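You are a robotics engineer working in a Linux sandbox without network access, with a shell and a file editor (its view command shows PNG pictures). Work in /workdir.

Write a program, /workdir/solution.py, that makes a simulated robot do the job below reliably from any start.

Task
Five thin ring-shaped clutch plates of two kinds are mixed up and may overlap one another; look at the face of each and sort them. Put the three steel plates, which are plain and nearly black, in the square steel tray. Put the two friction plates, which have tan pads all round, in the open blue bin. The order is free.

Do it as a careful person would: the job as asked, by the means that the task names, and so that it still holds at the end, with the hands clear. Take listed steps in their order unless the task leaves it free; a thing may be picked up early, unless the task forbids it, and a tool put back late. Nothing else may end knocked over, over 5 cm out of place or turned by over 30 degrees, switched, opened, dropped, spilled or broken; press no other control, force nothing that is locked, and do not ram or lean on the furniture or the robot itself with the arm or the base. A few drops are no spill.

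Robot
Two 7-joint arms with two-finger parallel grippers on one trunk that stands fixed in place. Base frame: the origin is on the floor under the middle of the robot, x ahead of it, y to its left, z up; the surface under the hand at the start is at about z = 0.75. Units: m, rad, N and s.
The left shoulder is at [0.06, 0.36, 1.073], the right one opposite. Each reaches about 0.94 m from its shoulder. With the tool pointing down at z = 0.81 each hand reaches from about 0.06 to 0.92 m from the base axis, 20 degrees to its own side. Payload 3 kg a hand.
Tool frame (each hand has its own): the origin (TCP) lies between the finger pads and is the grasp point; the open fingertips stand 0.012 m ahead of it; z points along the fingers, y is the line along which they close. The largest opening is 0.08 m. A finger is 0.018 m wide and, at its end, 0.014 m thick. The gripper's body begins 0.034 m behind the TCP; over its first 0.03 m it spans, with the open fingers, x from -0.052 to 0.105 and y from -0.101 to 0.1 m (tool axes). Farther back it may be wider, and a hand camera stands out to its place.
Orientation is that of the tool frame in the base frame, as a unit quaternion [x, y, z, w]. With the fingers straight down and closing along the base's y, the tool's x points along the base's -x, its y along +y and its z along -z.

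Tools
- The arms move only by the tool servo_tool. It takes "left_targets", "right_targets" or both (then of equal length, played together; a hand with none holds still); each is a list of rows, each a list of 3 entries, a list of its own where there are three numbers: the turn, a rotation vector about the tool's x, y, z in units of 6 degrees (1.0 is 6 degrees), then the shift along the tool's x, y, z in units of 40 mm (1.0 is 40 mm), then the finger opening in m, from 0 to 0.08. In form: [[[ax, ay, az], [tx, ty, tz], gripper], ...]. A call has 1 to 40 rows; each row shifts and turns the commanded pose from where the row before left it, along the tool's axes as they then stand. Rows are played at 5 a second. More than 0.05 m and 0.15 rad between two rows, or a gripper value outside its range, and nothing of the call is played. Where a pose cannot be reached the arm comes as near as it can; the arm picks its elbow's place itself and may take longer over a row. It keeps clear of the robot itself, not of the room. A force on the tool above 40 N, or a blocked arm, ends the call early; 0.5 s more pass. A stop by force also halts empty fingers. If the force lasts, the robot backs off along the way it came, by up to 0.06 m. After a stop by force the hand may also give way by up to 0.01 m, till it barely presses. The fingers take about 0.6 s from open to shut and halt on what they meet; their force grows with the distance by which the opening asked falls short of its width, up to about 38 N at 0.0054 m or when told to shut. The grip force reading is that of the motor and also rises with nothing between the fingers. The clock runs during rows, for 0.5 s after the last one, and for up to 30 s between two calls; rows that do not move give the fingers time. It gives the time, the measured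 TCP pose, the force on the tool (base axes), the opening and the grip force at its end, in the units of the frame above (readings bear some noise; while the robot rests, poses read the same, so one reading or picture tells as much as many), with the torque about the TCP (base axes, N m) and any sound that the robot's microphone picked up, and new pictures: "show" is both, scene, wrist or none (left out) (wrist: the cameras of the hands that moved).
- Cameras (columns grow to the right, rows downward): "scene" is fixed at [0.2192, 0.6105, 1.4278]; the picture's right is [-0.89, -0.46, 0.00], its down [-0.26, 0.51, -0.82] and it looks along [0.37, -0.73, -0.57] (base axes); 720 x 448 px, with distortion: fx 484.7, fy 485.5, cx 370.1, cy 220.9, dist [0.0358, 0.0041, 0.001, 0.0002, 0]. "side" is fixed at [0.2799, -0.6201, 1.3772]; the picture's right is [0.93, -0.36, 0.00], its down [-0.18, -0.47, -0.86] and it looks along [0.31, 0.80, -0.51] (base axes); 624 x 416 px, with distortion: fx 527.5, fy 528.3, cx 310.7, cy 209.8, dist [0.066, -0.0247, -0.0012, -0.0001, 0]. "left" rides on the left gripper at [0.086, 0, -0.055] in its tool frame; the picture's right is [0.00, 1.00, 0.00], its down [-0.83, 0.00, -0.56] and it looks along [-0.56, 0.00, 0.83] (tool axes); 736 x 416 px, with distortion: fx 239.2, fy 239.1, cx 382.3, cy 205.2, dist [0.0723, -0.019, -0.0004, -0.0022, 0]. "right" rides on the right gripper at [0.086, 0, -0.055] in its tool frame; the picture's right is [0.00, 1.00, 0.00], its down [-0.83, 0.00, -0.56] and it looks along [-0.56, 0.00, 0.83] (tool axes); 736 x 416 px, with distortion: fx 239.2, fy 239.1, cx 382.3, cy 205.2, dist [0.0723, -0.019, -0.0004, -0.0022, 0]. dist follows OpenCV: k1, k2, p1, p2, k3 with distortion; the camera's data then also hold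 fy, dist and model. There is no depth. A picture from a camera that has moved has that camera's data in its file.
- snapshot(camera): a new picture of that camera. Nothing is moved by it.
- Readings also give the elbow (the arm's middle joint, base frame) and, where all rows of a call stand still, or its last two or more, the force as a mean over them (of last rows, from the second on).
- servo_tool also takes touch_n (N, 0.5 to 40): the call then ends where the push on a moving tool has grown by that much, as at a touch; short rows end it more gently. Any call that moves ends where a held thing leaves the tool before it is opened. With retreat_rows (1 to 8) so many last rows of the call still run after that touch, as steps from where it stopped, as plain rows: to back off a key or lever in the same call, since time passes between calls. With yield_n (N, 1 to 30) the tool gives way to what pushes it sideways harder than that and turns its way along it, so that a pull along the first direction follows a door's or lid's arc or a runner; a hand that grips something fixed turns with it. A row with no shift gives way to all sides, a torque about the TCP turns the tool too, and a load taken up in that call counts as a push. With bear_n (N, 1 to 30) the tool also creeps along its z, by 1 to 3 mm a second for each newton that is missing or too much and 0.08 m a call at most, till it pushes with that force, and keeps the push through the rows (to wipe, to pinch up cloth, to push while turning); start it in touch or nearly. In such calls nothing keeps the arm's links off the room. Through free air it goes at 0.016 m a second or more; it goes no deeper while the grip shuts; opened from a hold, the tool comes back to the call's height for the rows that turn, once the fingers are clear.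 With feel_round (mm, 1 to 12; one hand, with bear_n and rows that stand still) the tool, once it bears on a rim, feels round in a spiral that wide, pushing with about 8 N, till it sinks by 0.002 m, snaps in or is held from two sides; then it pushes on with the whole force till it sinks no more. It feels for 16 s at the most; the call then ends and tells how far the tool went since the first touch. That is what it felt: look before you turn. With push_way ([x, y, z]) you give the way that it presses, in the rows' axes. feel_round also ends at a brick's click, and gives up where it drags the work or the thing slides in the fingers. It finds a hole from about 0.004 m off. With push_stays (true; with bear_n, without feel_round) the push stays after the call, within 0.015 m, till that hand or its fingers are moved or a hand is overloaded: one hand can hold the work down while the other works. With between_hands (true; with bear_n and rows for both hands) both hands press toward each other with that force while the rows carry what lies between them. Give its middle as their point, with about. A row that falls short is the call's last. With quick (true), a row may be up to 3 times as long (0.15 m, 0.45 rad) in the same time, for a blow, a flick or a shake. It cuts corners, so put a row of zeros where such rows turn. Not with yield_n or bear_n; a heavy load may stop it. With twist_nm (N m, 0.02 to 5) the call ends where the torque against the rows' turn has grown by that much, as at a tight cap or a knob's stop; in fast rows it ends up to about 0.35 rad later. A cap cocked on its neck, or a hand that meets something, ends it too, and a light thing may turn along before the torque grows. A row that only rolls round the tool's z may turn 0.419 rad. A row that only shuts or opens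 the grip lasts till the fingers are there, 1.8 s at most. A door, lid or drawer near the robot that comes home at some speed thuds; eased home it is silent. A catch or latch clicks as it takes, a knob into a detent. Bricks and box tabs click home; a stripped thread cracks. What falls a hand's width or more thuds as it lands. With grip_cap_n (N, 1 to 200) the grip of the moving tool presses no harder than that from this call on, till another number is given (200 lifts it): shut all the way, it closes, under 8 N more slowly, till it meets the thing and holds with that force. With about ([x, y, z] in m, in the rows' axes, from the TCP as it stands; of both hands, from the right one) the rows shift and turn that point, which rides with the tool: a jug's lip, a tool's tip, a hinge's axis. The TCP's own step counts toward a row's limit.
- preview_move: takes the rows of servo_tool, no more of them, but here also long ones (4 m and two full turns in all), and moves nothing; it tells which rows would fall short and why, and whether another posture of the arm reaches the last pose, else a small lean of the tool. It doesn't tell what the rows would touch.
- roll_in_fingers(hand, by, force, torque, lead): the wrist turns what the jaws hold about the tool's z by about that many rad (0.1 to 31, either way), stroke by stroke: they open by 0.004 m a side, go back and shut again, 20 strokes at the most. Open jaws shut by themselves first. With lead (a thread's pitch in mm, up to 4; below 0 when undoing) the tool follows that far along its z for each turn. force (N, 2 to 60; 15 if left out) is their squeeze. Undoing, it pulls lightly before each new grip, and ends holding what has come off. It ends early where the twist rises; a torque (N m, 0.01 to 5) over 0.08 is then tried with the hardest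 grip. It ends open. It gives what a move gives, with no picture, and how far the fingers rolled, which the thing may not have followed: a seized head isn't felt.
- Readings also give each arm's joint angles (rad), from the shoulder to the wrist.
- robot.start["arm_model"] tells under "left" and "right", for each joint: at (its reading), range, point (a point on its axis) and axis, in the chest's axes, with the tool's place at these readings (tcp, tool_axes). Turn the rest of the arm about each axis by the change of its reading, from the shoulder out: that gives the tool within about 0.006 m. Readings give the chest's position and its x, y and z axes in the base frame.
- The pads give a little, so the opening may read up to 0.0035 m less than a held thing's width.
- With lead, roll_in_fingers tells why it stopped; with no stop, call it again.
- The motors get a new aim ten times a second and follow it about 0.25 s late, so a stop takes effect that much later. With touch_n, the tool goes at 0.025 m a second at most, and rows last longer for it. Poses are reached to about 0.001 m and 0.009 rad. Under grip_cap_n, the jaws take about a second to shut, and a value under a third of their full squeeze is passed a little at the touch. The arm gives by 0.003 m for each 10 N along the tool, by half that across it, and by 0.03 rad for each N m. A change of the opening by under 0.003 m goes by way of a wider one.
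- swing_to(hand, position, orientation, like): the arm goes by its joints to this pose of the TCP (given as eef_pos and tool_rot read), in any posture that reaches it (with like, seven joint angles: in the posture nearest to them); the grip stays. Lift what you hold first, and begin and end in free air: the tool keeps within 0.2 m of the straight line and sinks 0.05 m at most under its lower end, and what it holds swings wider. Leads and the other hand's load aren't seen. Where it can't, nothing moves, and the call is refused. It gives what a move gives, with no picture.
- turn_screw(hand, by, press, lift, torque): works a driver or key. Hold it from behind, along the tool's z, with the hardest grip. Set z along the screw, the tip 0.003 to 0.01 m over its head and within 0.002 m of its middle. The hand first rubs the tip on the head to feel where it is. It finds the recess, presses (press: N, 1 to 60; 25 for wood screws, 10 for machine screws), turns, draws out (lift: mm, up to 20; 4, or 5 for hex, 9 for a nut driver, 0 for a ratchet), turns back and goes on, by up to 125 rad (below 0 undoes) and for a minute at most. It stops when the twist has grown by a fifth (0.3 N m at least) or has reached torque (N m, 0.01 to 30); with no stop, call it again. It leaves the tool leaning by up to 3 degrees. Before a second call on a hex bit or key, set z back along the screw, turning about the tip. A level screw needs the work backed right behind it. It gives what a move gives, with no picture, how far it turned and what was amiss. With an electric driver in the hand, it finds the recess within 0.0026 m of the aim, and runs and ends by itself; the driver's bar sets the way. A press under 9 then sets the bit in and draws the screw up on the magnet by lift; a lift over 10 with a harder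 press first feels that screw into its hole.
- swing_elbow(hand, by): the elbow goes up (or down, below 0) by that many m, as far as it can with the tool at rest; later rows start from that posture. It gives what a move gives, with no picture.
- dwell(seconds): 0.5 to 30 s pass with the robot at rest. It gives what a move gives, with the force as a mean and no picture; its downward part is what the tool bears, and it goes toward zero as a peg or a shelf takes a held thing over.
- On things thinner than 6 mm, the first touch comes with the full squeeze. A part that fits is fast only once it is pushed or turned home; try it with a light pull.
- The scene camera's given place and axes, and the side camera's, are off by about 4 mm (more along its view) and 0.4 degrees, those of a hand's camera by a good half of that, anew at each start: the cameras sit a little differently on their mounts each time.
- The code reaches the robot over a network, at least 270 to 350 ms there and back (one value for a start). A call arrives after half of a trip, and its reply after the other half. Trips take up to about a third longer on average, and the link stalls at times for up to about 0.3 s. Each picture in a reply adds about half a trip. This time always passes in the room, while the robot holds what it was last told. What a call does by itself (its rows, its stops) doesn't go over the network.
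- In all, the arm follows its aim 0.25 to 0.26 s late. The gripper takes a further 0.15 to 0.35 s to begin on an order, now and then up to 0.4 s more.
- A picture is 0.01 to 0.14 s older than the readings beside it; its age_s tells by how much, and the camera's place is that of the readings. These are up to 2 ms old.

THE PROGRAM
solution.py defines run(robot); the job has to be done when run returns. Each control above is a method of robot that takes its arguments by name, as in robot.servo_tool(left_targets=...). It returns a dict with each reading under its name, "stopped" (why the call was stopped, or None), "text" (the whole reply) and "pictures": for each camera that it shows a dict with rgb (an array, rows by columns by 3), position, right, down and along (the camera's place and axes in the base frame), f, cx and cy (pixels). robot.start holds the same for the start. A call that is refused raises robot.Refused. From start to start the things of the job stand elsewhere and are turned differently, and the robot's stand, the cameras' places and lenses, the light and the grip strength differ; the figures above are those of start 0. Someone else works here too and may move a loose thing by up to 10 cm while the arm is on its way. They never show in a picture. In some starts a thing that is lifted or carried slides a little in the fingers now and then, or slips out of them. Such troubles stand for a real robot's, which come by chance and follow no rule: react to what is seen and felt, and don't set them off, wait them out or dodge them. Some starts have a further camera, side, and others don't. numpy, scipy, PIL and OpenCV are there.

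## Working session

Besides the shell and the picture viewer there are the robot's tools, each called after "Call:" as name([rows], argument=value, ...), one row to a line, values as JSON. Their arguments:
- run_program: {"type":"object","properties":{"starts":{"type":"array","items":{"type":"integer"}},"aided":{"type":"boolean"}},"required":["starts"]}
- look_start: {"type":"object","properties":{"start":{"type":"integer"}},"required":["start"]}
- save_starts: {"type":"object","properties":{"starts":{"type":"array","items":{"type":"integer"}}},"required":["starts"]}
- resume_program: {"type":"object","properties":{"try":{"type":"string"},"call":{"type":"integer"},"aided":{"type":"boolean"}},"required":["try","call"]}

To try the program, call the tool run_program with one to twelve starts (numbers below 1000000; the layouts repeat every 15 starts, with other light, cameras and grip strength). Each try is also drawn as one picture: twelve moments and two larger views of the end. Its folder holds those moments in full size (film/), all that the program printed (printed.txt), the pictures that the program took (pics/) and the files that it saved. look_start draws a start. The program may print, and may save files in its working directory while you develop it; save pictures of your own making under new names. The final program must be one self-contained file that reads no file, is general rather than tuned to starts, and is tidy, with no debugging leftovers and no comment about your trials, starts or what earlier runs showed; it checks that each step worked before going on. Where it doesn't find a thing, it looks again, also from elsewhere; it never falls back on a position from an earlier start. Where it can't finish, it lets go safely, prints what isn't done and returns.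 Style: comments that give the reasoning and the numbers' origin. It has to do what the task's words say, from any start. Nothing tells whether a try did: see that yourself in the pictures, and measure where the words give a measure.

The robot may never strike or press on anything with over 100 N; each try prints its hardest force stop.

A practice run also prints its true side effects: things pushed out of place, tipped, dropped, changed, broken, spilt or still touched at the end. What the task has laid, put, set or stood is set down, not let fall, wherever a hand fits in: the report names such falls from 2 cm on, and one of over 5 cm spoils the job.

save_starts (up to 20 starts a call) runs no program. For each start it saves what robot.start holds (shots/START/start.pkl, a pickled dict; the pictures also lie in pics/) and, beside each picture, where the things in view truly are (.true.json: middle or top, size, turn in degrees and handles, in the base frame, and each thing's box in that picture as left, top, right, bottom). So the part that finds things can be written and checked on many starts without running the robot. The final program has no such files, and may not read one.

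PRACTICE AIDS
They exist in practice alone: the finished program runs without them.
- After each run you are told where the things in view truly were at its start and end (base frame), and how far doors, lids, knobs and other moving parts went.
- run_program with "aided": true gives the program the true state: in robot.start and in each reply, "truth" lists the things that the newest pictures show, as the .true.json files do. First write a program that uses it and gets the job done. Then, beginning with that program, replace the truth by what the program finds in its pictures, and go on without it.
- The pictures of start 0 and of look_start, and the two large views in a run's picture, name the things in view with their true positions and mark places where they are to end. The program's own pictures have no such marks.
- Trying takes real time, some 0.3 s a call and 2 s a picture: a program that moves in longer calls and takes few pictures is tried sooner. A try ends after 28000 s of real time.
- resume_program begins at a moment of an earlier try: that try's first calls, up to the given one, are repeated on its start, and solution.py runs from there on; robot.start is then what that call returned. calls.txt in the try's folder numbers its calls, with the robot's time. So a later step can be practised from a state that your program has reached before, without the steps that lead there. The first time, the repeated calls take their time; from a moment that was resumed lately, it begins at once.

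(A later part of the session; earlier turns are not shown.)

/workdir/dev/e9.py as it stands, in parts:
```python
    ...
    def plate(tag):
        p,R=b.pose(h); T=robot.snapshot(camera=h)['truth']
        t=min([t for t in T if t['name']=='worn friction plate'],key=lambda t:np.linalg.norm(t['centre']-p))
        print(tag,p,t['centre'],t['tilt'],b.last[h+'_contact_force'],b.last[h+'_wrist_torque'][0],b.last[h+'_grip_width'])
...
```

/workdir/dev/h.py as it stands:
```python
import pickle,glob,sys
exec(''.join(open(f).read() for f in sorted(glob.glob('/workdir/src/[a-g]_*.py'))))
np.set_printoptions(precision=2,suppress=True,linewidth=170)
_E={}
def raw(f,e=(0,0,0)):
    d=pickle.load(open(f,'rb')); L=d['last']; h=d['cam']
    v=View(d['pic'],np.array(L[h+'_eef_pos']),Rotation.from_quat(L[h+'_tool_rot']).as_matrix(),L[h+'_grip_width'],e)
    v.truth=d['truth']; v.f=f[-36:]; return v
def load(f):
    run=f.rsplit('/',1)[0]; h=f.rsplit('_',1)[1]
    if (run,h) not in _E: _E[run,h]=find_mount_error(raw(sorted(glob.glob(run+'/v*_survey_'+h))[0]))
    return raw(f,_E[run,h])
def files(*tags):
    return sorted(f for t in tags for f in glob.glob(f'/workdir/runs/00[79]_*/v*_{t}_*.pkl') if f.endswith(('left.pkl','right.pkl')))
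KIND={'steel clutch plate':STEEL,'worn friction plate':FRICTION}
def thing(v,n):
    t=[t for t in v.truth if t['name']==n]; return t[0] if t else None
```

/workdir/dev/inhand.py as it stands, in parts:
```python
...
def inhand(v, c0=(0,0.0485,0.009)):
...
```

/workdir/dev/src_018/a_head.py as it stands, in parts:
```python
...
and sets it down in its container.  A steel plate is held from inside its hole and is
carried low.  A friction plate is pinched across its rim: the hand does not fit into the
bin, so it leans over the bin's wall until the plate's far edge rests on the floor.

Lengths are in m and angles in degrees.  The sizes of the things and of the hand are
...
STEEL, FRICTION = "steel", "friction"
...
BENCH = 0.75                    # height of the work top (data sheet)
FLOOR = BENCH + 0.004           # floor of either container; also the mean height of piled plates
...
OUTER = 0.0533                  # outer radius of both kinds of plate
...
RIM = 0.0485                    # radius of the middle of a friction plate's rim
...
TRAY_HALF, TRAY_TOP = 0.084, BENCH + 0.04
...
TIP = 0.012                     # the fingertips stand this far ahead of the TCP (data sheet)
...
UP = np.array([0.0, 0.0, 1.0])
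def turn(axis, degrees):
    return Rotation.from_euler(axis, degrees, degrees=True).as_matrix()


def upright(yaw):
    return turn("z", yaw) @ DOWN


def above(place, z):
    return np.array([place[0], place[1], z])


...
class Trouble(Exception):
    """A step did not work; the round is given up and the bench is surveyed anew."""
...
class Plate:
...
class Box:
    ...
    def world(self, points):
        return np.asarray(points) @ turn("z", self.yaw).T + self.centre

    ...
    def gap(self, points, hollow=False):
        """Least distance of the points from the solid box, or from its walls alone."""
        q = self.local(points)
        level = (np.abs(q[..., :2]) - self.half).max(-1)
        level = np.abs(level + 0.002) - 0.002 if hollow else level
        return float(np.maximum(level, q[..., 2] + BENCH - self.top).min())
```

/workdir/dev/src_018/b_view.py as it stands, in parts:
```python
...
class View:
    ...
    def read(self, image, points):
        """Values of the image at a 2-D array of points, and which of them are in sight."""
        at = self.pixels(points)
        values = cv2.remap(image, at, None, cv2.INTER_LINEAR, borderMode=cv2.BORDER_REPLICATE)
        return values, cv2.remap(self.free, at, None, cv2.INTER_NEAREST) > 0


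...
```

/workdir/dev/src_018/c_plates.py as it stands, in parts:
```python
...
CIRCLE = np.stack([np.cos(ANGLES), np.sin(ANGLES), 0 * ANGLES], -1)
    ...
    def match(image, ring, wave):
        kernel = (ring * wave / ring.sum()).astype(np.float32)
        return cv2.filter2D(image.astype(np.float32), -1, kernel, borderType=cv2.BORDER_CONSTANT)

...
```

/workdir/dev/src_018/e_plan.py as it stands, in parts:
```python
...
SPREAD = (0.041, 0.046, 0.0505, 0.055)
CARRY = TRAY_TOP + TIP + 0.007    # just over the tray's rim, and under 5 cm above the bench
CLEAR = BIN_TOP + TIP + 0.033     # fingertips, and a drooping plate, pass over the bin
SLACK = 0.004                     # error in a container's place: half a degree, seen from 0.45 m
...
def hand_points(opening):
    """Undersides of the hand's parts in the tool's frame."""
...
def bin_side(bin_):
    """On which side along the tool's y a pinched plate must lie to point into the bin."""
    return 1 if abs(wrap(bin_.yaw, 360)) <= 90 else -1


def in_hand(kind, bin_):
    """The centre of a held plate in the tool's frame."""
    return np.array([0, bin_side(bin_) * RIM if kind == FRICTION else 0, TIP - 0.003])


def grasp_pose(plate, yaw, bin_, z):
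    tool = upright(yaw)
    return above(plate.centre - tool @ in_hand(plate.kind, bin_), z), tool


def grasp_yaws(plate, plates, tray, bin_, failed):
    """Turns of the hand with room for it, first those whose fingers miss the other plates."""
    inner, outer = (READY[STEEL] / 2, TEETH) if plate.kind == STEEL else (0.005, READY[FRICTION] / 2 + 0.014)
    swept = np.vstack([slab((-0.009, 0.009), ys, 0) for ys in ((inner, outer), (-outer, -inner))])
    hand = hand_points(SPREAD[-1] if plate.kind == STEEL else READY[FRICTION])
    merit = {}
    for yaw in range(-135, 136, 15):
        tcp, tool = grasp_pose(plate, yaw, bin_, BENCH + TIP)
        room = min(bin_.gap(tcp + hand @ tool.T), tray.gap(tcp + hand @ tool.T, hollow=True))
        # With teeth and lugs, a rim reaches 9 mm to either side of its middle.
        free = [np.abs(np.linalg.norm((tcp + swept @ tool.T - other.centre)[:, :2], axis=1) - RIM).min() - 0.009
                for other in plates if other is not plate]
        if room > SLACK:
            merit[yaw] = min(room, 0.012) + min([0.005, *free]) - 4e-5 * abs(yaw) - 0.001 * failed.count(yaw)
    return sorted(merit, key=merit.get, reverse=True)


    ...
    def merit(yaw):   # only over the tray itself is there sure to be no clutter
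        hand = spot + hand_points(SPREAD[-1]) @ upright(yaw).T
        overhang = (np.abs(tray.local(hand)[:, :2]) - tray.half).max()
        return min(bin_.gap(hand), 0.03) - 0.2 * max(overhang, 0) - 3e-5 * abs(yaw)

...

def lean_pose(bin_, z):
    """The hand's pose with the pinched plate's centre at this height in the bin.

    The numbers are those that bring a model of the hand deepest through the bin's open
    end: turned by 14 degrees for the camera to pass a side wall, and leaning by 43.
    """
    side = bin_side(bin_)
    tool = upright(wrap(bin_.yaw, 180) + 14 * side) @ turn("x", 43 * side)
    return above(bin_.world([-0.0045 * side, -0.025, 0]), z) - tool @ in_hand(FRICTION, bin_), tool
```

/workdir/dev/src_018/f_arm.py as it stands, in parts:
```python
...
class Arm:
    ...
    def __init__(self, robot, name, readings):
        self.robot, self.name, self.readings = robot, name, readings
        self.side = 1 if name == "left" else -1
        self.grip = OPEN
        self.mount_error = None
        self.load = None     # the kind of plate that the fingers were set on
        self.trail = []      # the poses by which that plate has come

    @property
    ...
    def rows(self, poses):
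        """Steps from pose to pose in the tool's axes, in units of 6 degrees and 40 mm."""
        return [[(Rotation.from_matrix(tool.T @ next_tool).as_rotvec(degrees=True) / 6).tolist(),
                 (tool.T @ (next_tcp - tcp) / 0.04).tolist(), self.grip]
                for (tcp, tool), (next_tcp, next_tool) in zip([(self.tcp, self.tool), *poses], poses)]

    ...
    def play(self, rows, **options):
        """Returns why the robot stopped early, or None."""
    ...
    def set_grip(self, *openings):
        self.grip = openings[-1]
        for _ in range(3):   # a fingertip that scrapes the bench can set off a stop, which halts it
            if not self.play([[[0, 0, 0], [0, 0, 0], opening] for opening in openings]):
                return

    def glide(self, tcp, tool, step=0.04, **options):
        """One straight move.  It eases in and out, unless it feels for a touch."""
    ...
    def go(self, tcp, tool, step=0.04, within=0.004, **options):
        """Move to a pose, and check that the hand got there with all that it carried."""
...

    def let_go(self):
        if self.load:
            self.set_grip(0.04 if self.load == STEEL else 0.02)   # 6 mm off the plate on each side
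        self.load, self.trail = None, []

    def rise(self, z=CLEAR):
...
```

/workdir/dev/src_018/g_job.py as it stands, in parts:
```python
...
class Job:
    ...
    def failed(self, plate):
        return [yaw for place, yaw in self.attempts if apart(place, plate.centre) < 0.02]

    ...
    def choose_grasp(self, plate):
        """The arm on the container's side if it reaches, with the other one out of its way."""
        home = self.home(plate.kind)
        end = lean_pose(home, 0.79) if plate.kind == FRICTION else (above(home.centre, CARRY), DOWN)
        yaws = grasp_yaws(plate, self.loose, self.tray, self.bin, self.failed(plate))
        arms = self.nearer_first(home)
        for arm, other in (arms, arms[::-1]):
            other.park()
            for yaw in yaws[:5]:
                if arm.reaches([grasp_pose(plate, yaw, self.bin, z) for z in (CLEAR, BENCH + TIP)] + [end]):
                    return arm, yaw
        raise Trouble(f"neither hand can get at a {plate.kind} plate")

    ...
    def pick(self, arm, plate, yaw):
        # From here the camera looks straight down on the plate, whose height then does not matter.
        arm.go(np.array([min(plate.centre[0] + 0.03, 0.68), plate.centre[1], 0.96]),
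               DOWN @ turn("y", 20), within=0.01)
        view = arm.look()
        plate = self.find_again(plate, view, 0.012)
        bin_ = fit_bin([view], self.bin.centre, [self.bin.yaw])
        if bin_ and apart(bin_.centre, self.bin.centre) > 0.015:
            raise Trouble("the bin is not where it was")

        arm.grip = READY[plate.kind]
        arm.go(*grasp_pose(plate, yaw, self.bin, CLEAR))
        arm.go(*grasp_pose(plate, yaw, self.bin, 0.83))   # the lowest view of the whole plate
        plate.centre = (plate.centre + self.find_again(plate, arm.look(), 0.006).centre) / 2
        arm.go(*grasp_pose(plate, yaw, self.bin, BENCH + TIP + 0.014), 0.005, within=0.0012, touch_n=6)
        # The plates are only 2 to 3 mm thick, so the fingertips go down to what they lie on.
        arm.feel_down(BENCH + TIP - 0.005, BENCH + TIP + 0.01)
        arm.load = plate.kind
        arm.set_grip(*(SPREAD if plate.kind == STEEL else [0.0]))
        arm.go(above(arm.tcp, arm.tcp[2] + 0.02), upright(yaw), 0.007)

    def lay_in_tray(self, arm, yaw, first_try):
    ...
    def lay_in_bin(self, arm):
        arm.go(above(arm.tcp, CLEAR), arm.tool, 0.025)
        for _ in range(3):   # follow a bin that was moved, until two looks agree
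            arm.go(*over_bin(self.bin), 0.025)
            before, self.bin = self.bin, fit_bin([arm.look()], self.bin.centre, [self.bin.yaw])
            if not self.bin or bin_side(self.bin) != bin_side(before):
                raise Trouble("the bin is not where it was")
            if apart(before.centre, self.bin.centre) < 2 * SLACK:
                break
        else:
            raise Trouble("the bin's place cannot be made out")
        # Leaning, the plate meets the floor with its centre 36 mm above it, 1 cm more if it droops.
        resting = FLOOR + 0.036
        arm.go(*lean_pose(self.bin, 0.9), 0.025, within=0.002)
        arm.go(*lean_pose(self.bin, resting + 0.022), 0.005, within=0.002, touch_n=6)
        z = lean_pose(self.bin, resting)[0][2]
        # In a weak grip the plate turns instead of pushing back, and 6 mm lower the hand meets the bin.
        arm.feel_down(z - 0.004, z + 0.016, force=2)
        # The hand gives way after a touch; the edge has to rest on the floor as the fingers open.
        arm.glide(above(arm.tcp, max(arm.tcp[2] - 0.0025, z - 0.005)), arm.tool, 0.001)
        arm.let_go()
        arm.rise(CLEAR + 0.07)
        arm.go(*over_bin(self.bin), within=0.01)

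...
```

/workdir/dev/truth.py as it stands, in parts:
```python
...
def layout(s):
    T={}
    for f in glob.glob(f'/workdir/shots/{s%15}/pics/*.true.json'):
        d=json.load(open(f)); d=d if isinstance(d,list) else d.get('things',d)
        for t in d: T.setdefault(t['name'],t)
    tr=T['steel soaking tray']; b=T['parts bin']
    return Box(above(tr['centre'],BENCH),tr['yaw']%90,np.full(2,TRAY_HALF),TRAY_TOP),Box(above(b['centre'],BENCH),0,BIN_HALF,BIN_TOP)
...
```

```bash
cd /workdir && cut -c1-200 runs/019_start31/log.txt | sed -n '18,70p'; ls runs/019_start31/*.pkl; cat dev/pm.py; python3 dev/pm.py /tmp/m.png 2 $(ls runs/019_start31/v*.pkl | tail -6)
```

```text
80.7  r 5 [ 0.4561 -0.134   0.8309] w 0.0259 f 0.1 F [-0.4, 0.5, -0.3] 
LOOK 3 
   find_plates f(0.500,-0.110)0.83 s(0.500,-0.059)0.51
84.3  r 11 [ 0.4574 -0.1375  0.776 ] w 0.0259 f 0.1 F [0.2, -0.3, -0.1] 
85.4  r 1 [ 0.4576 -0.1335  0.776 ] w 0.0259 f 0.0 F [-0.2, 0.6, 0.1] 
86.4  r 1 [ 0.4581 -0.1356  0.7755] w 0.0259 f 0.1 F [-0.3, 0.5, 0.1] 
90.3 feel_down r 19 [ 0.4578 -0.1348  0.7623] w 0.0259 f 0.0 F [-0.5, 0.4, 1.0] stopped in row 15 (right hand): the force on the tool changed by as much as was asked; the
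91.3  r 1 [ 0.4576 -0.1348  0.7624] w 0.0259 f 0.1 F [0.9, 0.1, 0.4] 
92.8 set_grip r 1 [ 0.4577 -0.1352  0.7632] w 0.0159 f 0.0 F [0.3, -0.1, -0.2] 
LOOK 4 
95.5  r 10 [ 0.4527 -0.1343  0.7624] w 0.0159 f 0.0 F [0.3, -0.2, -0.3] stopped in row 6 (right hand): the force on the tool changed by as much as was asked; the 
97.9  r 10 [ 0.4452 -0.1352  0.7623] w 0.0158 f 0.1 F [0.3, -0.2, 0.8] stopped in row 7 (right hand): the force on the tool changed by as much as was asked; the 
100.0  r 10 [ 0.4399 -0.1344  0.7623] w 0.0159 f 0.0 F [0.0, 0.2, 0.7] stopped in row 6 (right hand): the force on the tool changed by as much as was asked; the 
102.9  r 10 [ 0.4333 -0.1348  0.7552] w 0.0159 f 0.1 F [-0.3, 0.9, 0.1] 
LOOK 5 
104.9 set_grip r 1 [ 0.4333 -0.1348  0.7552] w 0.0099 f 37.9 F [-0.1, 0.0, -0.2] 
LOOK 6 
107.4  r 6 [ 0.4336 -0.134   0.7798] w 0.0099 f 38.0 F [-0.5, 0.8, 0.2] 
LOOK 7 
110.3  r 8 [ 0.4347 -0.1333  0.9221] w 0.0099 f 38.3 F [-0.6, 0.2, -0.6] 
113.8  r 13 [ 0.6593 -0.2408  0.9188] w 0.0091 f 37.8 F [0.0, -0.1, -0.1] 
LOOK 8 
runs/019_start31/v00_survey_left.pkl
runs/019_start31/v01_survey_right.pkl
runs/019_start31/v02__right.pkl
runs/019_start31/v03__right.pkl
runs/019_start31/v04__right.pkl
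runs/019_start31/v05__right.pkl
runs/019_start31/v06__right.pkl
runs/019_start31/v07__right.pkl
runs/019_start31/v08__right.pkl
import sys,cv2,pickle,numpy as np
out=sys.argv[1]; cols=int(sys.argv[2]); ims=[]
for f in sys.argv[3:]:
    d=pickle.load(open(f,'rb')); p=d['pic'] if 'pic' in d else d
    im=np.ascontiguousarray(p['rgb'][:,:,::-1]); c=np.zeros((416,736,3),np.uint8); c[:min(416,im.shape[0]),:min(736,im.shape[1])]=im[:416,:736]
    cv2.putText(c,f[-34:],(5,410),0,0.5,(0,255,255),1); ims.append(c)
while len(ims)%cols: ims.append(ims[0]*0)
cv2.imwrite(out,np.vstack([np.hstack(ims[i:i+cols]) for i in range(0,len(ims),cols)]))
```

View /tmp/m.png

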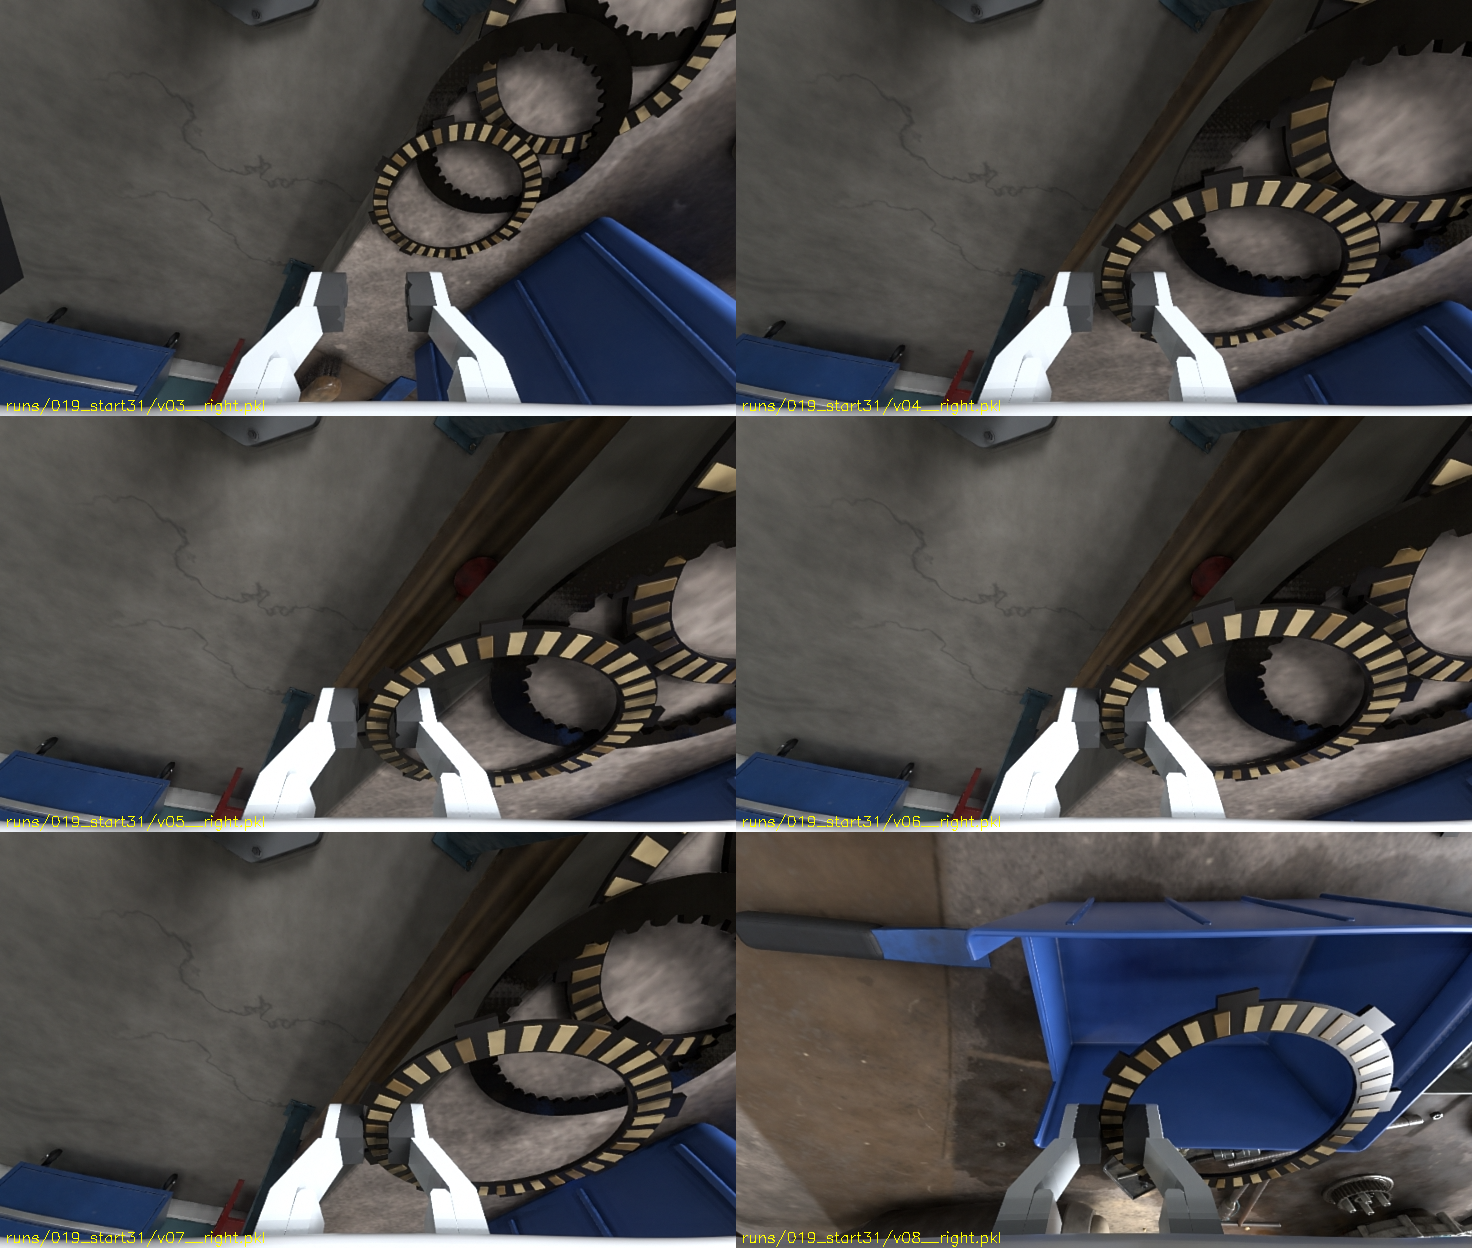

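```bash
cd /workdir && python3 - <<'E'
exec(open('dev/inhand.py').read().split("if __name__")[0])
for k in (6,7,8):
    v=load(f'/workdir/runs/019_start31/v0{k}__right.pkl'); print(k,inhand(v,(0,0.0485,0.001)))
E
python3 - <<'E'
import re
def sub(f,a,b):
    s=open(f).read(); assert s.count(a)==1,(f,a,s.count(a)); open(f,'w').write(s.replace(a,b))
e='/workdir/src/e_plan.py'; f='/workdir/src/f_arm.py'; g='/workdir/src/g_job.py'; a='/workdir/src/a_head.py'
sub(a,'''carried low.  A friction plate is pinched across its rim: the hand does not fit into the
bin, so it leans over the bin's wall until the plate's far edge rests on the floor.
''','''carried low.  A friction plate is drawn a little over the bench's edge, as one would a coin,
and pinched across its rim: the hand does not fit into the bin, so it leans through the
bin's open end until the plate's far edge rests on the floor.
''')
sub(e,'''CARRY = TRAY_TOP''','''CAGE = 0.016                      # 3 mm off either side of the rim, which then just follows along
DRAW = 0.15                       # the farthest that a plate is drawn towards the bench's edge
DEEPER = 0.006                    # past the edge the fingers sink this far: 9 mm of pad on the rim, not 3
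CARRY = TRAY_TOP''')
sub(e,'''def in_hand(kind, bin_):
    """The centre of a held plate in the tool's frame."""
    return np.array([0, bin_side(bin_) * RIM if kind == FRICTION else 0, TIP - 0.003])
''','''def in_hand(kind, bin_, depth=0.0):
    """The centre of a held plate in the tool's frame, if the fingertips reach this far below it."""
    return np.array([0, bin_side(bin_) * RIM if kind == FRICTION else 0, TIP - 0.003 - depth])
''')
sub(e,'''def grasp_yaws(plate, plates, tray, bin_, failed):
    """Turns of the hand with room for it, first those whose fingers miss the other plates."""
''','''def can_draw(plate, yaw, plates, tray, bin_):
    """Whether a friction plate, held so, can be drawn straight to the edge on the robot's side."""
    tcp, tool = grasp_pose(plate, yaw, bin_, BENCH + TIP)
    bulk = np.vstack([tcp + hand_points(CAGE) @ tool.T, plate.centre + OUTER * CIRCLE[::10]])
    swept = bulk - np.linspace(0, DRAW, 16)[:, None, None] * [1, 0, 0]
    ahead = [other for other in plates if other.centre[0] < plate.centre[0] - 0.015
             and abs(other.centre[1] - plate.centre[1]) < 2 * OUTER + 0.01]
    # Within 30 degrees of the rim's nearest point, the plate's centre stays over 1 cm inside the edge.
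    return (plate.kind == FRICTION and abs(yaw + 90 * bin_side(bin_)) <= 30 and not ahead
            and min(tray.gap(swept), bin_.gap(swept)) > SLACK)


def grasp_yaws(plate, plates, tray, bin_, failed):
    """Turns of the hand with room for it, first those whose fingers miss the other plates."""
''')
sub(e,'''            merit[yaw] = min(room, 0.012) + min([0.005, *free]) - 4e-5 * abs(yaw) - 0.001 * failed.count(yaw)
''','''            merit[yaw] = (min(room, 0.012) + min([0.005, *free]) - 4e-5 * abs(yaw) - 0.001 * failed.count(yaw)
                          + 0.012 * can_draw(plate, yaw, plates, tray, bin_))
''')
sub(e,'''def lean_pose(bin_, z):''','''def lean_pose(bin_, z, depth):''')
sub(e,'''    end: turned by 14 degrees for the camera to pass a side wall, and leaning by 43.''','''    end: turned by 17 degrees for the camera to pass a side wall, and leaning by 48.''')
sub(e,'''14 * side) @ turn("x", 43 * side)
    return above(bin_.world([-0.0045 * side, -0.025, 0]), z) - tool @ in_hand(FRICTION, bin_), tool''','''17 * side) @ turn("x", 48 * side)
    return above(bin_.world([-0.007 * side, -0.03, 0]), z) - tool @ in_hand(FRICTION, bin_, depth), tool''')
sub(f,'''        self.trail = []      # the poses by which that plate has come
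''','''        self.depth = 0.0     # how far the fingertips reach below that plate
        self.trail = []      # the poses by which it has come
''')
sub(f,'''    def let_go(self):''','''    def draw_over_edge(self):
        """Pull a caged rim towards the robot, 6 mm at a time, until the fingers can sink past the edge."""
        (x, y, _), tool, level = self.tcp, self.tool, BENCH + TIP
        self.set_grip(CAGE)
        for to in x - np.arange(0.006, DRAW, 0.006):
            if self.tcp[2] < level - DEEPER / 2:
                break
            # Coming 1 mm back takes the finger off the rim, which it would tip up as it sinks.
            path = [(to - 0.001, level + 0.001)] + [(to, level - d) for d in np.linspace(-0.001, DEEPER, 8)]
            self.play(self.rows([(np.array([a, y, z]), tool) for a, z in path]), touch_n=4)
            if self.tcp[0] > to + 0.009:
                raise Trouble("something stops the plate on its way to the edge")
        self.depth = max(0.0, level - self.tcp[2])

    def let_go(self):''')
sub(f,'''        self.load, self.trail = None, []
''','''        self.load, self.depth, self.trail = None, 0.0, []
''')
sub(g,'''lean_pose(home, 0.79)''','''lean_pose(home, 0.79, DEEPER)''')
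sub(g,'''        arm.load = plate.kind
        arm.set_grip(*(SPREAD if plate.kind == STEEL else [0.0]))
        arm.go(above(arm.tcp, arm.tcp[2] + 0.02), upright(yaw), 0.007)
''','''        lifted = arm.tcp + 0.02 * UP
        if can_draw(plate, yaw, self.loose, self.tray, self.bin):
            arm.draw_over_edge()
        arm.load = plate.kind
        arm.set_grip(*(SPREAD if plate.kind == STEEL else [0.0]))
        if arm.depth:
            arm.glide(above(arm.tcp, BENCH + TIP + 0.008), upright(yaw), 0.007)
        arm.go(lifted, upright(yaw), 0.007)   # over the bench again, where it can be put back
''')
sub(g,'''centre 36 mm above it, 1 cm more if it droops.
        resting = FLOOR + 0.036
        arm.go(*lean_pose(self.bin, 0.9), 0.025, within=0.002)
        arm.go(*lean_pose(self.bin, resting + 0.022), 0.005, within=0.002, touch_n=6)
        z = lean_pose(self.bin, resting)[0][2]
''','''centre 40 mm above it, 1 cm more if it droops.
        resting = FLOOR + 0.04
        arm.go(*lean_pose(self.bin, 0.9, arm.depth), 0.025, within=0.002)
        arm.go(*lean_pose(self.bin, resting + 0.022, arm.depth), 0.005, within=0.002, touch_n=6)
        z = lean_pose(self.bin, resting, arm.depth)[0][2]
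''')
E
dev/build.sh dev && python3 - <<'E'
exec(open('/workdir/dev/h.py').read()); exec(open('/workdir/dev/truth.py').read().split("src=open")[0])
import time
for s in range(15):
    tray,b=layout(s); c=b.centre+[-0.166,0.021,0.004]
    ps=[Plate([STEEL,FRICTION][k%2],c+[0,0.05*k,0],1,None) for k in range(5)]
    t=time.time()
    print(s,[(grasp_yaws(ps[k],ps[k:],tray,b,[])[:4],[y for y in range(-135,136,15) if can_draw(ps[k],y,ps[k:],tray,b)]) for k in (1,3)],round(time.time()-t,2))
E
```

```text
6 (array([2.61, 0.09, 0.85]), array([-1.12,  2.63]), np.float64(1.1064872634275518))
7 (array([ 3.24, -0.51,  0.02]), array([-1.03,  2.58]), np.float64(1.1264368404187677))
8 (array([2.56, 1.23, 5.44]), array([ 0.57, -0.22]), np.float64(0.8446101530946858))
909 solution.py
0 [([-60, 0, -15, 15], [-120, -105, -90, -75, -60]), ([-60, 0, -15, 15], [-120, -105, -90, -75, -60])] 0.08
1 [([-60, 0, -15, 15], [-120, -105, -90, -75, -60]), ([-60, 0, -15, 15], [-120, -105, -90, -75, -60])] 0.08
2 [([-60, 0, -15, 15], [-120, -105, -90, -75, -60]), ([-60, 0, -15, 15], [-120, -105, -90, -75, -60])] 0.08
3 [([-60, 0, -15, 15], [-120, -105, -90, -75, -60]), ([-60, 0, -15, 15], [-120, -105, -90, -75, -60])] 0.08
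4 [([-60, 0, -15, 15], [-120, -105, -90, -75, -60]), ([-60, 0, -15, 15], [-120, -105, -90, -75, -60])] 0.08
5 [([-60, 0, -15, 15], [-120, -105, -90, -75, -60]), ([-60, 0, -15, 15], [-120, -105, -90, -75, -60])] 0.07
6 [([-60, 0, -15, 15], [-120, -105, -90, -75, -60]), ([-60, 0, -15, 15], [-120, -105, -90, -75, -60])] 0.07
7 [([-60, 0, -15, 15], [-120, -105, -90, -75, -60]), ([-60, 0, -15, 15], [-120, -105, -90, -75, -60])] 0.07
8 [([-60, 0, -15, 15], [-120, -105, -90, -75, -60]), ([-60, 0, -15, 15], [-120, -105, -90, -75, -60])] 0.08
9 [([-60, 0, -15, 15], [-120, -105, -90, -75, -60]), ([-60, 0, -15, 15], [-120, -105, -90, -75, -60])] 0.08
10 [([-60, 0, -15, 15], [-120, -105, -90, -75, -60]), ([-60, 0, -15, 15], [-120, -105, -90, -75, -60])] 0.08
11 [([-60, 0, -15, 15], [-120, -105, -90, -75, -60]), ([-60, 0, -15, 15], [-120, -105, -90, -75, -60])] 0.08
12 [([-60, 0, -15, 15], [-120, -105, -90, -75, -60]), ([-60, 0, -15, 15], [-120, -105, -90, -75, -60])] 0.08
13 [([-60, 0, -15, 15], [-120, -105, -90, -75, -60]), ([-60, 0, -15, 15], [-120, -105, -90, -75, -60])] 0.08
14 [([-60, 0, -15, 15], [-120, -105, -90, -75, -60]), ([-60, 0, -15, 15], [-120, -105, -90, -75, -60])] 0.08
```

Call:
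run_program(starts=[31,21,24,12,4,32], aided=true)

```text
start 31: the program ran to its end; ended at 314 s after 145 calls; force stops 0; side effects: none; picture: runs/020_start31/film.png
truly, at the start (base frame, m): steel clutch plate middle [0.499, -0.16, 0.754], turned -90.0 degrees; steel soaking tray middle [0.687, 0.078, 0.77], turned -180.0 degrees; worn friction plate middle [0.499, -0.11, 0.754], turned -90.0 degrees; parts bin middle [0.665, -0.181, 0.812], turned 0.0 degrees; steel clutch plate middle [0.499, -0.06, 0.754], turned -90.0 degrees; worn friction plate middle [0.499, -0.01, 0.753], turned -90.0 degrees; steel clutch plate middle [0.499, 0.04, 0.751], turned -90.0 degrees; low round stool middle [0.816, 0.353, 0.833], turned -90.0 degrees; wire brush middle [0.515, -0.47, 0.77], turned 88.0 degrees; small nut middle [0.854, 0.193, 0.752], turned -80.0 degrees
truly, at the end (base frame, m): steel clutch plate middle [0.698, 0.089, 0.755], turned -45.0 degrees; steel soaking tray middle [0.687, 0.078, 0.77], turned -180.0 degrees; worn friction plate middle [0.655, -0.218, 0.755], turned -8.0 degrees; parts bin middle [0.665, -0.181, 0.812], turned 0.0 degrees; steel clutch plate middle [0.674, 0.092, 0.757], turned -136.0 degrees; worn friction plate middle [0.66, -0.234, 0.758], turned -14.0 degrees; steel clutch plate middle [0.675, 0.068, 0.759], turned -136.0 degrees; low round stool middle [0.816, 0.353, 0.833], turned -90.0 degrees; wire brush middle [0.515, -0.47, 0.77], turned 88.0 degrees
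The steel plates are in the tray.
The friction plates are in the bin.

start 21: the program ran to its end; ended at 327 s after 146 calls; force stops 0; side effects: none; picture: runs/020_start21/film.png
truly, at the start (base frame, m): steel clutch plate middle [0.599, -0.06, 0.754], turned -90.0 degrees; steel soaking tray middle [0.761, 0.223, 0.77], turned 96.0 degrees; worn friction plate middle [0.599, -0.01, 0.754], turned -90.0 degrees; parts bin middle [0.765, -0.081, 0.812], turned 0.0 degrees; steel clutch plate middle [0.599, 0.04, 0.754], turned -90.0 degrees; worn friction plate middle [0.599, 0.09, 0.753], turned -90.0 degrees; steel clutch plate middle [0.599, 0.14, 0.751], turned -90.0 degrees; wire brush middle [0.615, -0.37, 0.77], turned 88.0 degrees; blue plastic scraper middle [0.724, -0.344, 0.761], turned 85.0 degrees
truly, at the end (base frame, m): steel clutch plate middle [0.772, 0.235, 0.755], turned -46.0 degrees; steel soaking tray middle [0.761, 0.223, 0.77], turned 96.0 degrees; worn friction plate middle [0.754, -0.118, 0.755], turned -8.0 degrees; parts bin middle [0.765, -0.081, 0.812], turned 0.0 degrees; steel clutch plate middle [0.746, 0.236, 0.757], turned -29.0 degrees; worn friction plate middle [0.768, -0.134, 0.758], turned -5.0 degrees; steel clutch plate middle [0.749, 0.211, 0.759], turned -135.0 degrees; wire brush middle [0.615, -0.37, 0.77], turned 88.0 degrees; blue plastic scraper middle [0.724, -0.344, 0.761], turned 85.0 degrees
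The steel plates are in the tray.
The friction plates are in the bin.

start 24: the program ran to its end; ended at 316 s after 148 calls; force stops 0; side effects: none; picture: runs/020_start24/film.png
truly, at the start (base frame, m): steel clutch plate middle [0.499, -0.11, 0.754], turned -90.0 degrees; steel soaking tray middle [0.693, 0.181, 0.77], turned 96.0 degrees; worn friction plate middle [0.499, -0.06, 0.754], turned -90.0 degrees; parts bin middle [0.665, -0.131, 0.812], turned 0.0 degrees; steel clutch plate middle [0.499, -0.01, 0.754], turned -90.0 degrees; worn friction plate middle [0.499, 0.04, 0.753], turned -90.0 degrees; steel clutch plate middle [0.499, 0.09, 0.751], turned -90.0 degrees; wire brush middle [0.515, -0.42, 0.77], turned 88.0 degrees; blue plastic scraper middle [0.624, -0.394, 0.761], turned 85.0 degrees; oil spinner cup middle [0.835, -0.106, 0.76], turned -90.0 degrees; used clutch spring middle [0.838, -0.057, 0.762], turned -123.0 degrees
truly, at the end (base frame, m): steel clutch plate middle [0.699, 0.196, 0.755], turned -45.0 degrees; steel soaking tray middle [0.693, 0.181, 0.77], turned 96.0 degrees; worn friction plate middle [0.659, -0.169, 0.755], turned -7.0 degrees; parts bin middle [0.665, -0.131, 0.812], turned 0.0 degrees; steel clutch plate middle [0.676, 0.193, 0.757], turned -30.0 degrees; worn friction plate middle [0.653, -0.164, 0.758], turned -12.0 degrees; steel clutch plate middle [0.681, 0.169, 0.759], turned -136.0 degrees; wire brush middle [0.515, -0.42, 0.77], turned 88.0 degrees; blue plastic scraper middle [0.624, -0.394, 0.761], turned 85.0 degrees; low round stool middle [0.816, 0.403, 0.833], turned -90.0 degrees
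The steel plates are in the tray.
The friction plates are in the bin.

start 12: the program ran to its end; ended at 330 s after 144 calls; force stops 0; side effects: none; picture: runs/020_start12/film.png
truly, at the start (base frame, m): steel clutch plate middle [0.549, -0.11, 0.754], turned -90.0 degrees; steel soaking tray middle [0.723, 0.154, 0.77], turned 174.0 degrees; worn friction plate middle [0.549, -0.06, 0.754], turned -90.0 degrees; parts bin middle [0.715, -0.131, 0.812], turned 0.0 degrees; steel clutch plate middle [0.549, -0.01, 0.754], turned -90.0 degrees; worn friction plate middle [0.549, 0.04, 0.753], turned -90.0 degrees; steel clutch plate middle [0.549, 0.09, 0.751], turned -90.0 degrees; low round stool middle [0.866, 0.403, 0.833], turned -90.0 degrees; wire brush middle [0.565, -0.42, 0.77], turned 88.0 degrees
truly, at the end (base frame, m): steel clutch plate middle [0.712, 0.169, 0.755], turned -45.0 degrees; steel soaking tray middle [0.723, 0.154, 0.77], turned 174.0 degrees; worn friction plate middle [0.705, -0.17, 0.755], turned -8.0 degrees; parts bin middle [0.715, -0.131, 0.812], turned 0.0 degrees; steel clutch plate middle [0.709, 0.14, 0.757], turned -152.0 degrees; worn friction plate middle [0.704, -0.161, 0.758], turned -7.0 degrees; steel clutch plate middle [0.731, 0.14, 0.759], turned -140.0 degrees; wire brush middle [0.565, -0.42, 0.77], turned 88.0 degrees; blue plastic scraper middle [0.674, -0.394, 0.761], turned 85.0 degrees
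The steel plates are in the tray.
The friction plates are in the bin.

start 4: the program ran to its end; ended at 323 s after 149 calls; force stops 1, the hardest at 40 N; side effects: none; picture: runs/020_start4/film.png
truly, at the start (base frame, m): steel clutch plate middle [0.499, -0.06, 0.754], turned -90.0 degrees; steel soaking tray middle [0.716, 0.198, 0.77], turned 19.0 degrees; worn friction plate middle [0.499, -0.01, 0.754], turned -90.0 degrees; parts bin middle [0.665, -0.081, 0.812], turned 0.0 degrees; steel clutch plate middle [0.499, 0.04, 0.754], turned -90.0 degrees; worn friction plate middle [0.499, 0.09, 0.753], turned -90.0 degrees; steel clutch plate middle [0.499, 0.14, 0.751], turned -90.0 degrees; wire brush middle [0.515, -0.37, 0.77], turned 88.0 degrees; blue plastic scraper middle [0.624, -0.344, 0.761], turned 85.0 degrees
truly, at the end (base frame, m): steel clutch plate middle [0.722, 0.213, 0.755], turned -105.0 degrees; steel soaking tray middle [0.716, 0.199, 0.77], turned 19.0 degrees; worn friction plate middle [0.654, -0.122, 0.755], turned -13.0 degrees; parts bin middle [0.665, -0.081, 0.812], turned 0.0 degrees; steel clutch plate middle [0.701, 0.208, 0.757], turned -119.0 degrees; worn friction plate middle [0.656, -0.122, 0.758], turned -12.0 degrees; steel clutch plate middle [0.71, 0.183, 0.759], turned -121.0 degrees; wire brush middle [0.515, -0.37, 0.77], turned 88.0 degrees; blue plastic scraper middle [0.624, -0.344, 0.761], turned 85.0 degrees
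The steel plates are in the tray.
The friction plates are in the bin.

start 32: the program ran to its end; ended at 324 s after 144 calls; force stops 0; side effects: none; picture: runs/020_start32/film.png
truly, at the start (base frame, m): steel clutch plate middle [0.499, -0.11, 0.754], turned -90.0 degrees; steel soaking tray middle [0.72, 0.167, 0.77], turned -97.0 degrees; worn friction plate middle [0.499, -0.06, 0.754], turned -90.0 degrees; parts bin middle [0.665, -0.131, 0.812], turned 0.0 degrees; steel clutch plate middle [0.499, -0.01, 0.754], turned -90.0 degrees; worn friction plate middle [0.499, 0.04, 0.753], turned -90.0 degrees; steel clutch plate middle [0.499, 0.09, 0.751], turned -90.0 degrees; low round stool middle [0.816, 0.403, 0.833], turned -90.0 degrees; wire brush middle [0.515, -0.42, 0.77], turned 88.0 degrees; small nut middle [0.854, 0.243, 0.752], turned -80.0 degrees; blue plastic scraper middle [0.624, -0.394, 0.761], turned 85.0 degrees
truly, at the end (base frame, m): steel clutch plate middle [0.714, 0.179, 0.755], turned -45.0 degrees; steel soaking tray middle [0.72, 0.167, 0.77], turned -97.0 degrees; worn friction plate middle [0.653, -0.173, 0.755], turned -13.0 degrees; parts bin middle [0.665, -0.131, 0.812], turned 0.0 degrees; steel clutch plate middle [0.707, 0.155, 0.757], turned -150.0 degrees; worn friction plate middle [0.663, -0.164, 0.758], turned -3.0 degrees; steel clutch plate middle [0.728, 0.153, 0.759], turned -135.0 degrees; wire brush middle [0.515, -0.42, 0.77], turned 88.0 degrees; blue plastic scraper middle [0.624, -0.394, 0.761], turned 85.0 degrees; low round stool middle [0.816, 0.403, 0.833], turned -90.0 degrees
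The steel plates are in the tray.
The friction plates are in the bin.
```

```bash
cd /workdir && cat > dev/fr.py <<'E'
import sys,re,glob,pickle
exec(open('/workdir/dev/inhand.py').read().split("if __name__")[0])
for d in sys.argv[1:]:
    L=open(d+'/log.txt').read().split('\n'); line=''
    for l in L:
        if '40 N' in l or 'left the tool' in l: print('   !!',l[:170])
        m=re.match(r'([\d.]+) (\w+) (\w) (\d+) \[(.*?)\] w ([\d.e-]+) f ([\d.e-]+) F \[(.*?)\](.*)',l)
        k=re.match(r'LOOK (\d+) layinbin',l)
        if k and line:
            f=glob.glob(f'{d}/v{int(k[1]):02d}_*.pkl')[0]; v=load(f)
            r=min((inhand(v,(0,0.0485,z)) for z in (0.001,0.006)),key=lambda r:-r[2]); line+=' <x%.0f z%.1f t%.0f>'%(r[0][0],r[0][2],r[1][0])
        if not m: continue
        w=float(m[6])*1000; p=[float(x) for x in m[5].split()]
        if m[2]=='draw_over_edge': line+='.'; 
        elif w<15 :
            if m[2]=='set_grip': line+=' x%.3f z%.1f f%.0f:'%(p[0],p[2]*1000-750,float(m[7]))
            line+=' %.1f'%w
            if m[2]=='feel_down': line+='[z%.1f%s]'%(p[2]*1000-750,'' if 'changed' in m[9] else '~')
        elif line and w>17: print(d[5:],line,'| rel z%.1f F'%(p[2]*1000-750),m[8]); line=''
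E
python3 dev/fr.py runs/020_*; grep -n -B6 -A3 "40 N" runs/020_start4/log.txt | cut -c1-190
```

```text
020_start12 .... x0.484 z5.0 f42: 10.1 10.1 10.1 10.1 10.1 <x5 z1.8 t-2> 10.0 10.0 10.0[z80.7] 10.0 | rel z78.4 F 0.0, -0.2, 0.4
020_start12 .... x0.483 z6.0 f43: 9.8 9.8 9.8 9.8 9.8 <x4 z2.6 t-2> 9.8 9.8 9.8[z85.2] 9.8 | rel z82.6 F 0.5, 0.1, 0.6
020_start21 .... x0.534 z7.3 f39: 9.9 9.9 9.9 9.9 9.9 <x2 z1.7 t0> 9.9 9.9 9.9 9.9[z82.9] 9.9 | rel z80.6 F 0.4, 0.5, 0.2
020_start21 .... x0.533 z5.7 f39: 10.3 10.3 10.3 10.3 10.3 <x3 z1.8 t-1> 10.3 10.3 10.3[z84.4] 10.3 | rel z81.4 F 0.3, 0.1, 0.3
020_start24 .... x0.433 z5.9 f39: 10.2 10.2 10.2 10.2 10.2 <x2 z0.7 t-2> 10.2 10.2 10.2[z81.6] 10.2 | rel z79.7 F 0.2, -1.0, -1.0
020_start24 .... x0.433 z5.8 f39: 10.5 10.5 10.5 10.4 9.7 <x7 z-0.7 t1> 9.7 9.7 9.7 9.7[z85.5] 9.6 | rel z82.3 F 0.2, -0.7, -0.6
020_start31 .... x0.433 z6.3 f38: 10.1 10.1 10.0 10.0 10.0 <x2 z0.6 t1> 10.0 10.0 10.0[z82.0] 10.0 | rel z79.8 F 0.0, 0.1, 0.3
020_start31 .... x0.434 z5.7 f38: 10.2 10.2 10.2 10.2 10.2 <x1 z2.0 t-1> 10.1 9.2 9.2[z84.0] 9.2 | rel z81.5 F 0.8, -1.4, -0.2
020_start32 .... x0.434 z5.9 f26: 10.2 10.2 10.2 10.2 9.7 <x5 z1.8 t1> 9.7 9.7 9.6[z82.2] 9.6 | rel z79.9 F -0.2, -0.3, 0.0
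020_start32 .... x0.433 z5.9 f26: 10.5 10.5 10.5 10.5 10.2 <x-2 z0.1 t2> 10.2 10.2 10.2[z85.4] 10.1 | rel z83.2 F -0.1, -0.2, 0.3
020_start4 .... x0.433 z6.1 f24: 10.4 10.4 10.4 9.8 9.8 <x5 z3.3 t1> 9.8 9.8 9.8[z82.5] 9.8 | rel z80.3 F 0.1, -0.8, -0.4
020_start4 .... x0.433 z5.7 f24: 10.3 10.3 10.3 10.3 10.1 <x6 z0.6 t2> 10.1 9.9 9.8[z81.5] 9.8 | rel z79.1 F -0.8, 0.3, -0.4
   !! 291.1 feel_down l 19 [0.4966 0.14   0.7624] w 0.0353 f 0.1 F [-1.5, -0.3, -0.2] stopped in row 15 (left hand): the force on the tool passed its limit at 40 N (the reading
186-280.6 pick l 5 [0.4964 0.1414 0.9198] w 0.0353 f 0.0 F [0.0, -0.1, 0.3] 
187-282.5 pick l 5 [0.4988 0.1404 0.8314] w 0.0353 f 0.1 F [0.0, -0.1, 0.2] 
188-LOOK 27 pick
189-   find_plates s(0.497,0.140)0.98
190-286.3 pick l 12 [0.4973 0.1389 0.775 ] w 0.0353 f 0.0 F [-0.5, -0.2, -0.4] 
191-287.4 pick l 1 [0.497  0.1406 0.7753] w 0.0353 f 0.0 F [-0.1, 0.3, -0.5] 
192:291.1 feel_down l 19 [0.4966 0.14   0.7624] w 0.0353 f 0.1 F [-1.5, -0.3, -0.2] stopped in row 15 (left hand): the force on the tool passed its limit at 40 N (the reading
193-293.2 set_grip l 4 [0.4966 0.14   0.7625] w 0.0523 f 0.1 F [-0.1, 0.2, 0.2] 
194-295.1 pick l 5 [0.4964 0.14   0.7821] w 0.0523 f 0.0 F [-0.4, -1.1, -0.6] 
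195-   route_round [([0.496, 0.14], 0), ([0.496, 0.14], 0), ([0.496, 0.185], 0), ([0.707, 0.185], -30)]
```

```bash
cd /workdir && grep -h "limit at\|40 N" runs/*/log.txt | cut -c1-230; grep -h -i "force" runs/020_start4/calls.txt | head; grep -h draw_over runs/020_start{4,21}/log.txt | cut -c1-120
```

```text
go right t=146.3 to [0.599 0.042 0.775] at [ 0.6172 -0.0634  0.7707] err [  18.2 -105.4   -4.3] rot [16.59 -8.06 -8.99] F [1.2, -1.2, 2.6] T [0.05, 0.01, 0.02] w 0.026 f 0.1 stop stopped in row 4 (right hand): the force on the too
go right t=196.4 to [0.599 0.042 0.775] at [ 0.6127 -0.0327  0.7685] err [ 13.7 -74.7  -6.5] rot [11.6  -6.32 -6.09] F [0.8, -1.8, 3.9] T [0.08, 0.02, 0.03] w 0.0256 f 0.0 stop stopped in row 5 (right hand): the force on the tool 
go right t=145.6 to [0.599 0.042 0.775] at [ 0.6092 -0.0355  0.7686] err [ 10.2 -77.5  -6.4] rot [12.3  -6.32 -5.86] F [-0.6, -0.9, 3.1] T [0.05, 0.08, 0.02] w 0.026 f 0.0 stop stopped in row 4 (right hand): the force on the tool 
go right t=195.1 to [0.599 0.042 0.775] at [ 0.6136 -0.0481  0.7696] err [ 14.6 -90.1  -5.4] rot [14.27 -7.02 -7.82] F [-1.8, -1.7, 4.6] T [0.04, 0.07, 0.07] w 0.0261 f 0.0 stop stopped in row 5 (right hand): the force on the tool
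go left t=479.1 to [0] at [0.5574 0.0932 0.7624] err 0 rot 0 F [-0.1, 0.3, 0.8] T [0.02, 0.01, 0.02] w 0.0462 f 0.0 stop stopped in row 2 (left hand): the force on the tool passed its limit at 40 N (the readings are from after the
go left t=255.2 to [0] at [0.5527 0.0875 0.7624] err 0 rot 0 F [-1.0, 0.7, 2.1] T [-0.06, -0.02, 0.0] w 0.0503 f 0.0 stop stopped in row 3 (left hand): the force on the tool passed its limit at 40 N (the readings are from after th
go left t=277.5 to [0] at [0.5661 0.0953 0.7624] err 0 rot 0 F [-0.2, 0.5, -0.4] T [-0.01, 0.02, -0.02] w 0.0506 f 0.1 stop stopped in row 3 (left hand): the force on the tool passed its limit at 40 N (the readings are from after 
go left t=461.2 to [0] at [0.5571 0.092  0.7623] err 0 rot 0 F [0.0, -1.1, -0.2] T [0.0, -0.02, 0.01] w 0.0455 f 0.1 stop stopped in row 2 (left hand): the force on the tool passed its limit at 40 N (the readings are from after th
107.8 feel_down r 20 [ 0.5006 -0.0587  0.7622] w 0.026 f 0.1 F [0.1, -0.8, 0.4] stopped in row 16 (right hand): the force on the tool passed its limit at 40 N (the readin
113.4 set_grip l 4 [ 0.5484 -0.0614  0.7627] w 0.0464 f 0.0 F [-0.1, 0.1, 0.0] stopped in row 3 (left hand): the force on the tool passed its limit at 40 N (the readings
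291.1 feel_down l 19 [0.4966 0.14   0.7624] w 0.0353 f 0.1 F [-1.5, -0.3, -0.2] stopped in row 15 (left hand): the force on the tool passed its limit at 40 N (the reading
90.5 draw_over_edge r 9 [ 0.4522 -0.0334  0.7624] w 0.0159 f 0.1 F [0.0, 0.1, 0.4] stopped in row 7 (right hand): the fo
92.8 draw_over_edge r 9 [ 0.4452 -0.0342  0.7623] w 0.0158 f 0.0 F [-0.4, -0.8, 0.5] stopped in row 7 (right hand): the 
94.5 draw_over_edge r 9 [ 0.4397 -0.0358  0.7624] w 0.0159 f 0.1 F [-0.9, 0.2, 0.0] stopped in row 4 (right hand): the f
97.2 draw_over_edge r 9 [ 0.4327 -0.0348  0.756 ] w 0.0159 f 0.1 F [-0.2, -0.3, 0.2] 
222.7 draw_over_edge r 9 [0.4513 0.0642 0.7625] w 0.0158 f 0.0 F [0.2, -0.4, 1.1] stopped in row 5 (right hand): the for
224.7 draw_over_edge r 9 [0.4456 0.0655 0.7625] w 0.0158 f 0.1 F [-1.0, 0.1, -0.2] stopped in row 5 (right hand): the fo
226.6 draw_over_edge r 9 [0.4402 0.0654 0.7623] w 0.0155 f 0.1 F [0.3, 0.2, 1.1] stopped in row 5 (right hand): the forc
229.3 draw_over_edge r 9 [0.4327 0.0643 0.7556] w 0.016 f 0.1 F [-0.5, -0.1, 0.1] 
88.8 draw_over_edge r 9 [ 0.5503 -0.0345  0.7623] w 0.0158 f 0.1 F [0.2, -0.1, -0.1] stopped in row 4 (right hand): the 
91.0 draw_over_edge r 9 [ 0.5452 -0.0344  0.7624] w 0.0158 f 0.1 F [-1.0, 0.4, -0.3] stopped in row 6 (right hand): the 
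92.8 draw_over_edge r 9 [ 0.5385 -0.0349  0.7623] w 0.0158 f 0.1 F [-0.9, 0.0, 1.1] stopped in row 4 (right hand): the f
95.6 draw_over_edge r 9 [ 0.5337 -0.0355  0.7573] w 0.0158 f 0.1 F [0.2, 0.0, 0.5] 
224.1 draw_over_edge r 9 [0.5514 0.0654 0.7624] w 0.0161 f 0.1 F [-0.6, 0.8, 0.3] stopped in row 6 (right hand): the for
226.0 draw_over_edge r 9 [0.545  0.0643 0.7625] w 0.0162 f 0.0 F [0.3, 0.9, 0.7] stopped in row 5 (right hand): the forc
228.2 draw_over_edge r 9 [0.5391 0.0658 0.7619] w 0.0161 f 0.0 F [-0.3, 0.2, 0.2] stopped in row 6 (right hand): the for
231.0 draw_over_edge r 9 [0.5333 0.0659 0.7558] w 0.0162 f 0.2 F [-0.6, 0.1, 0.8] 
```

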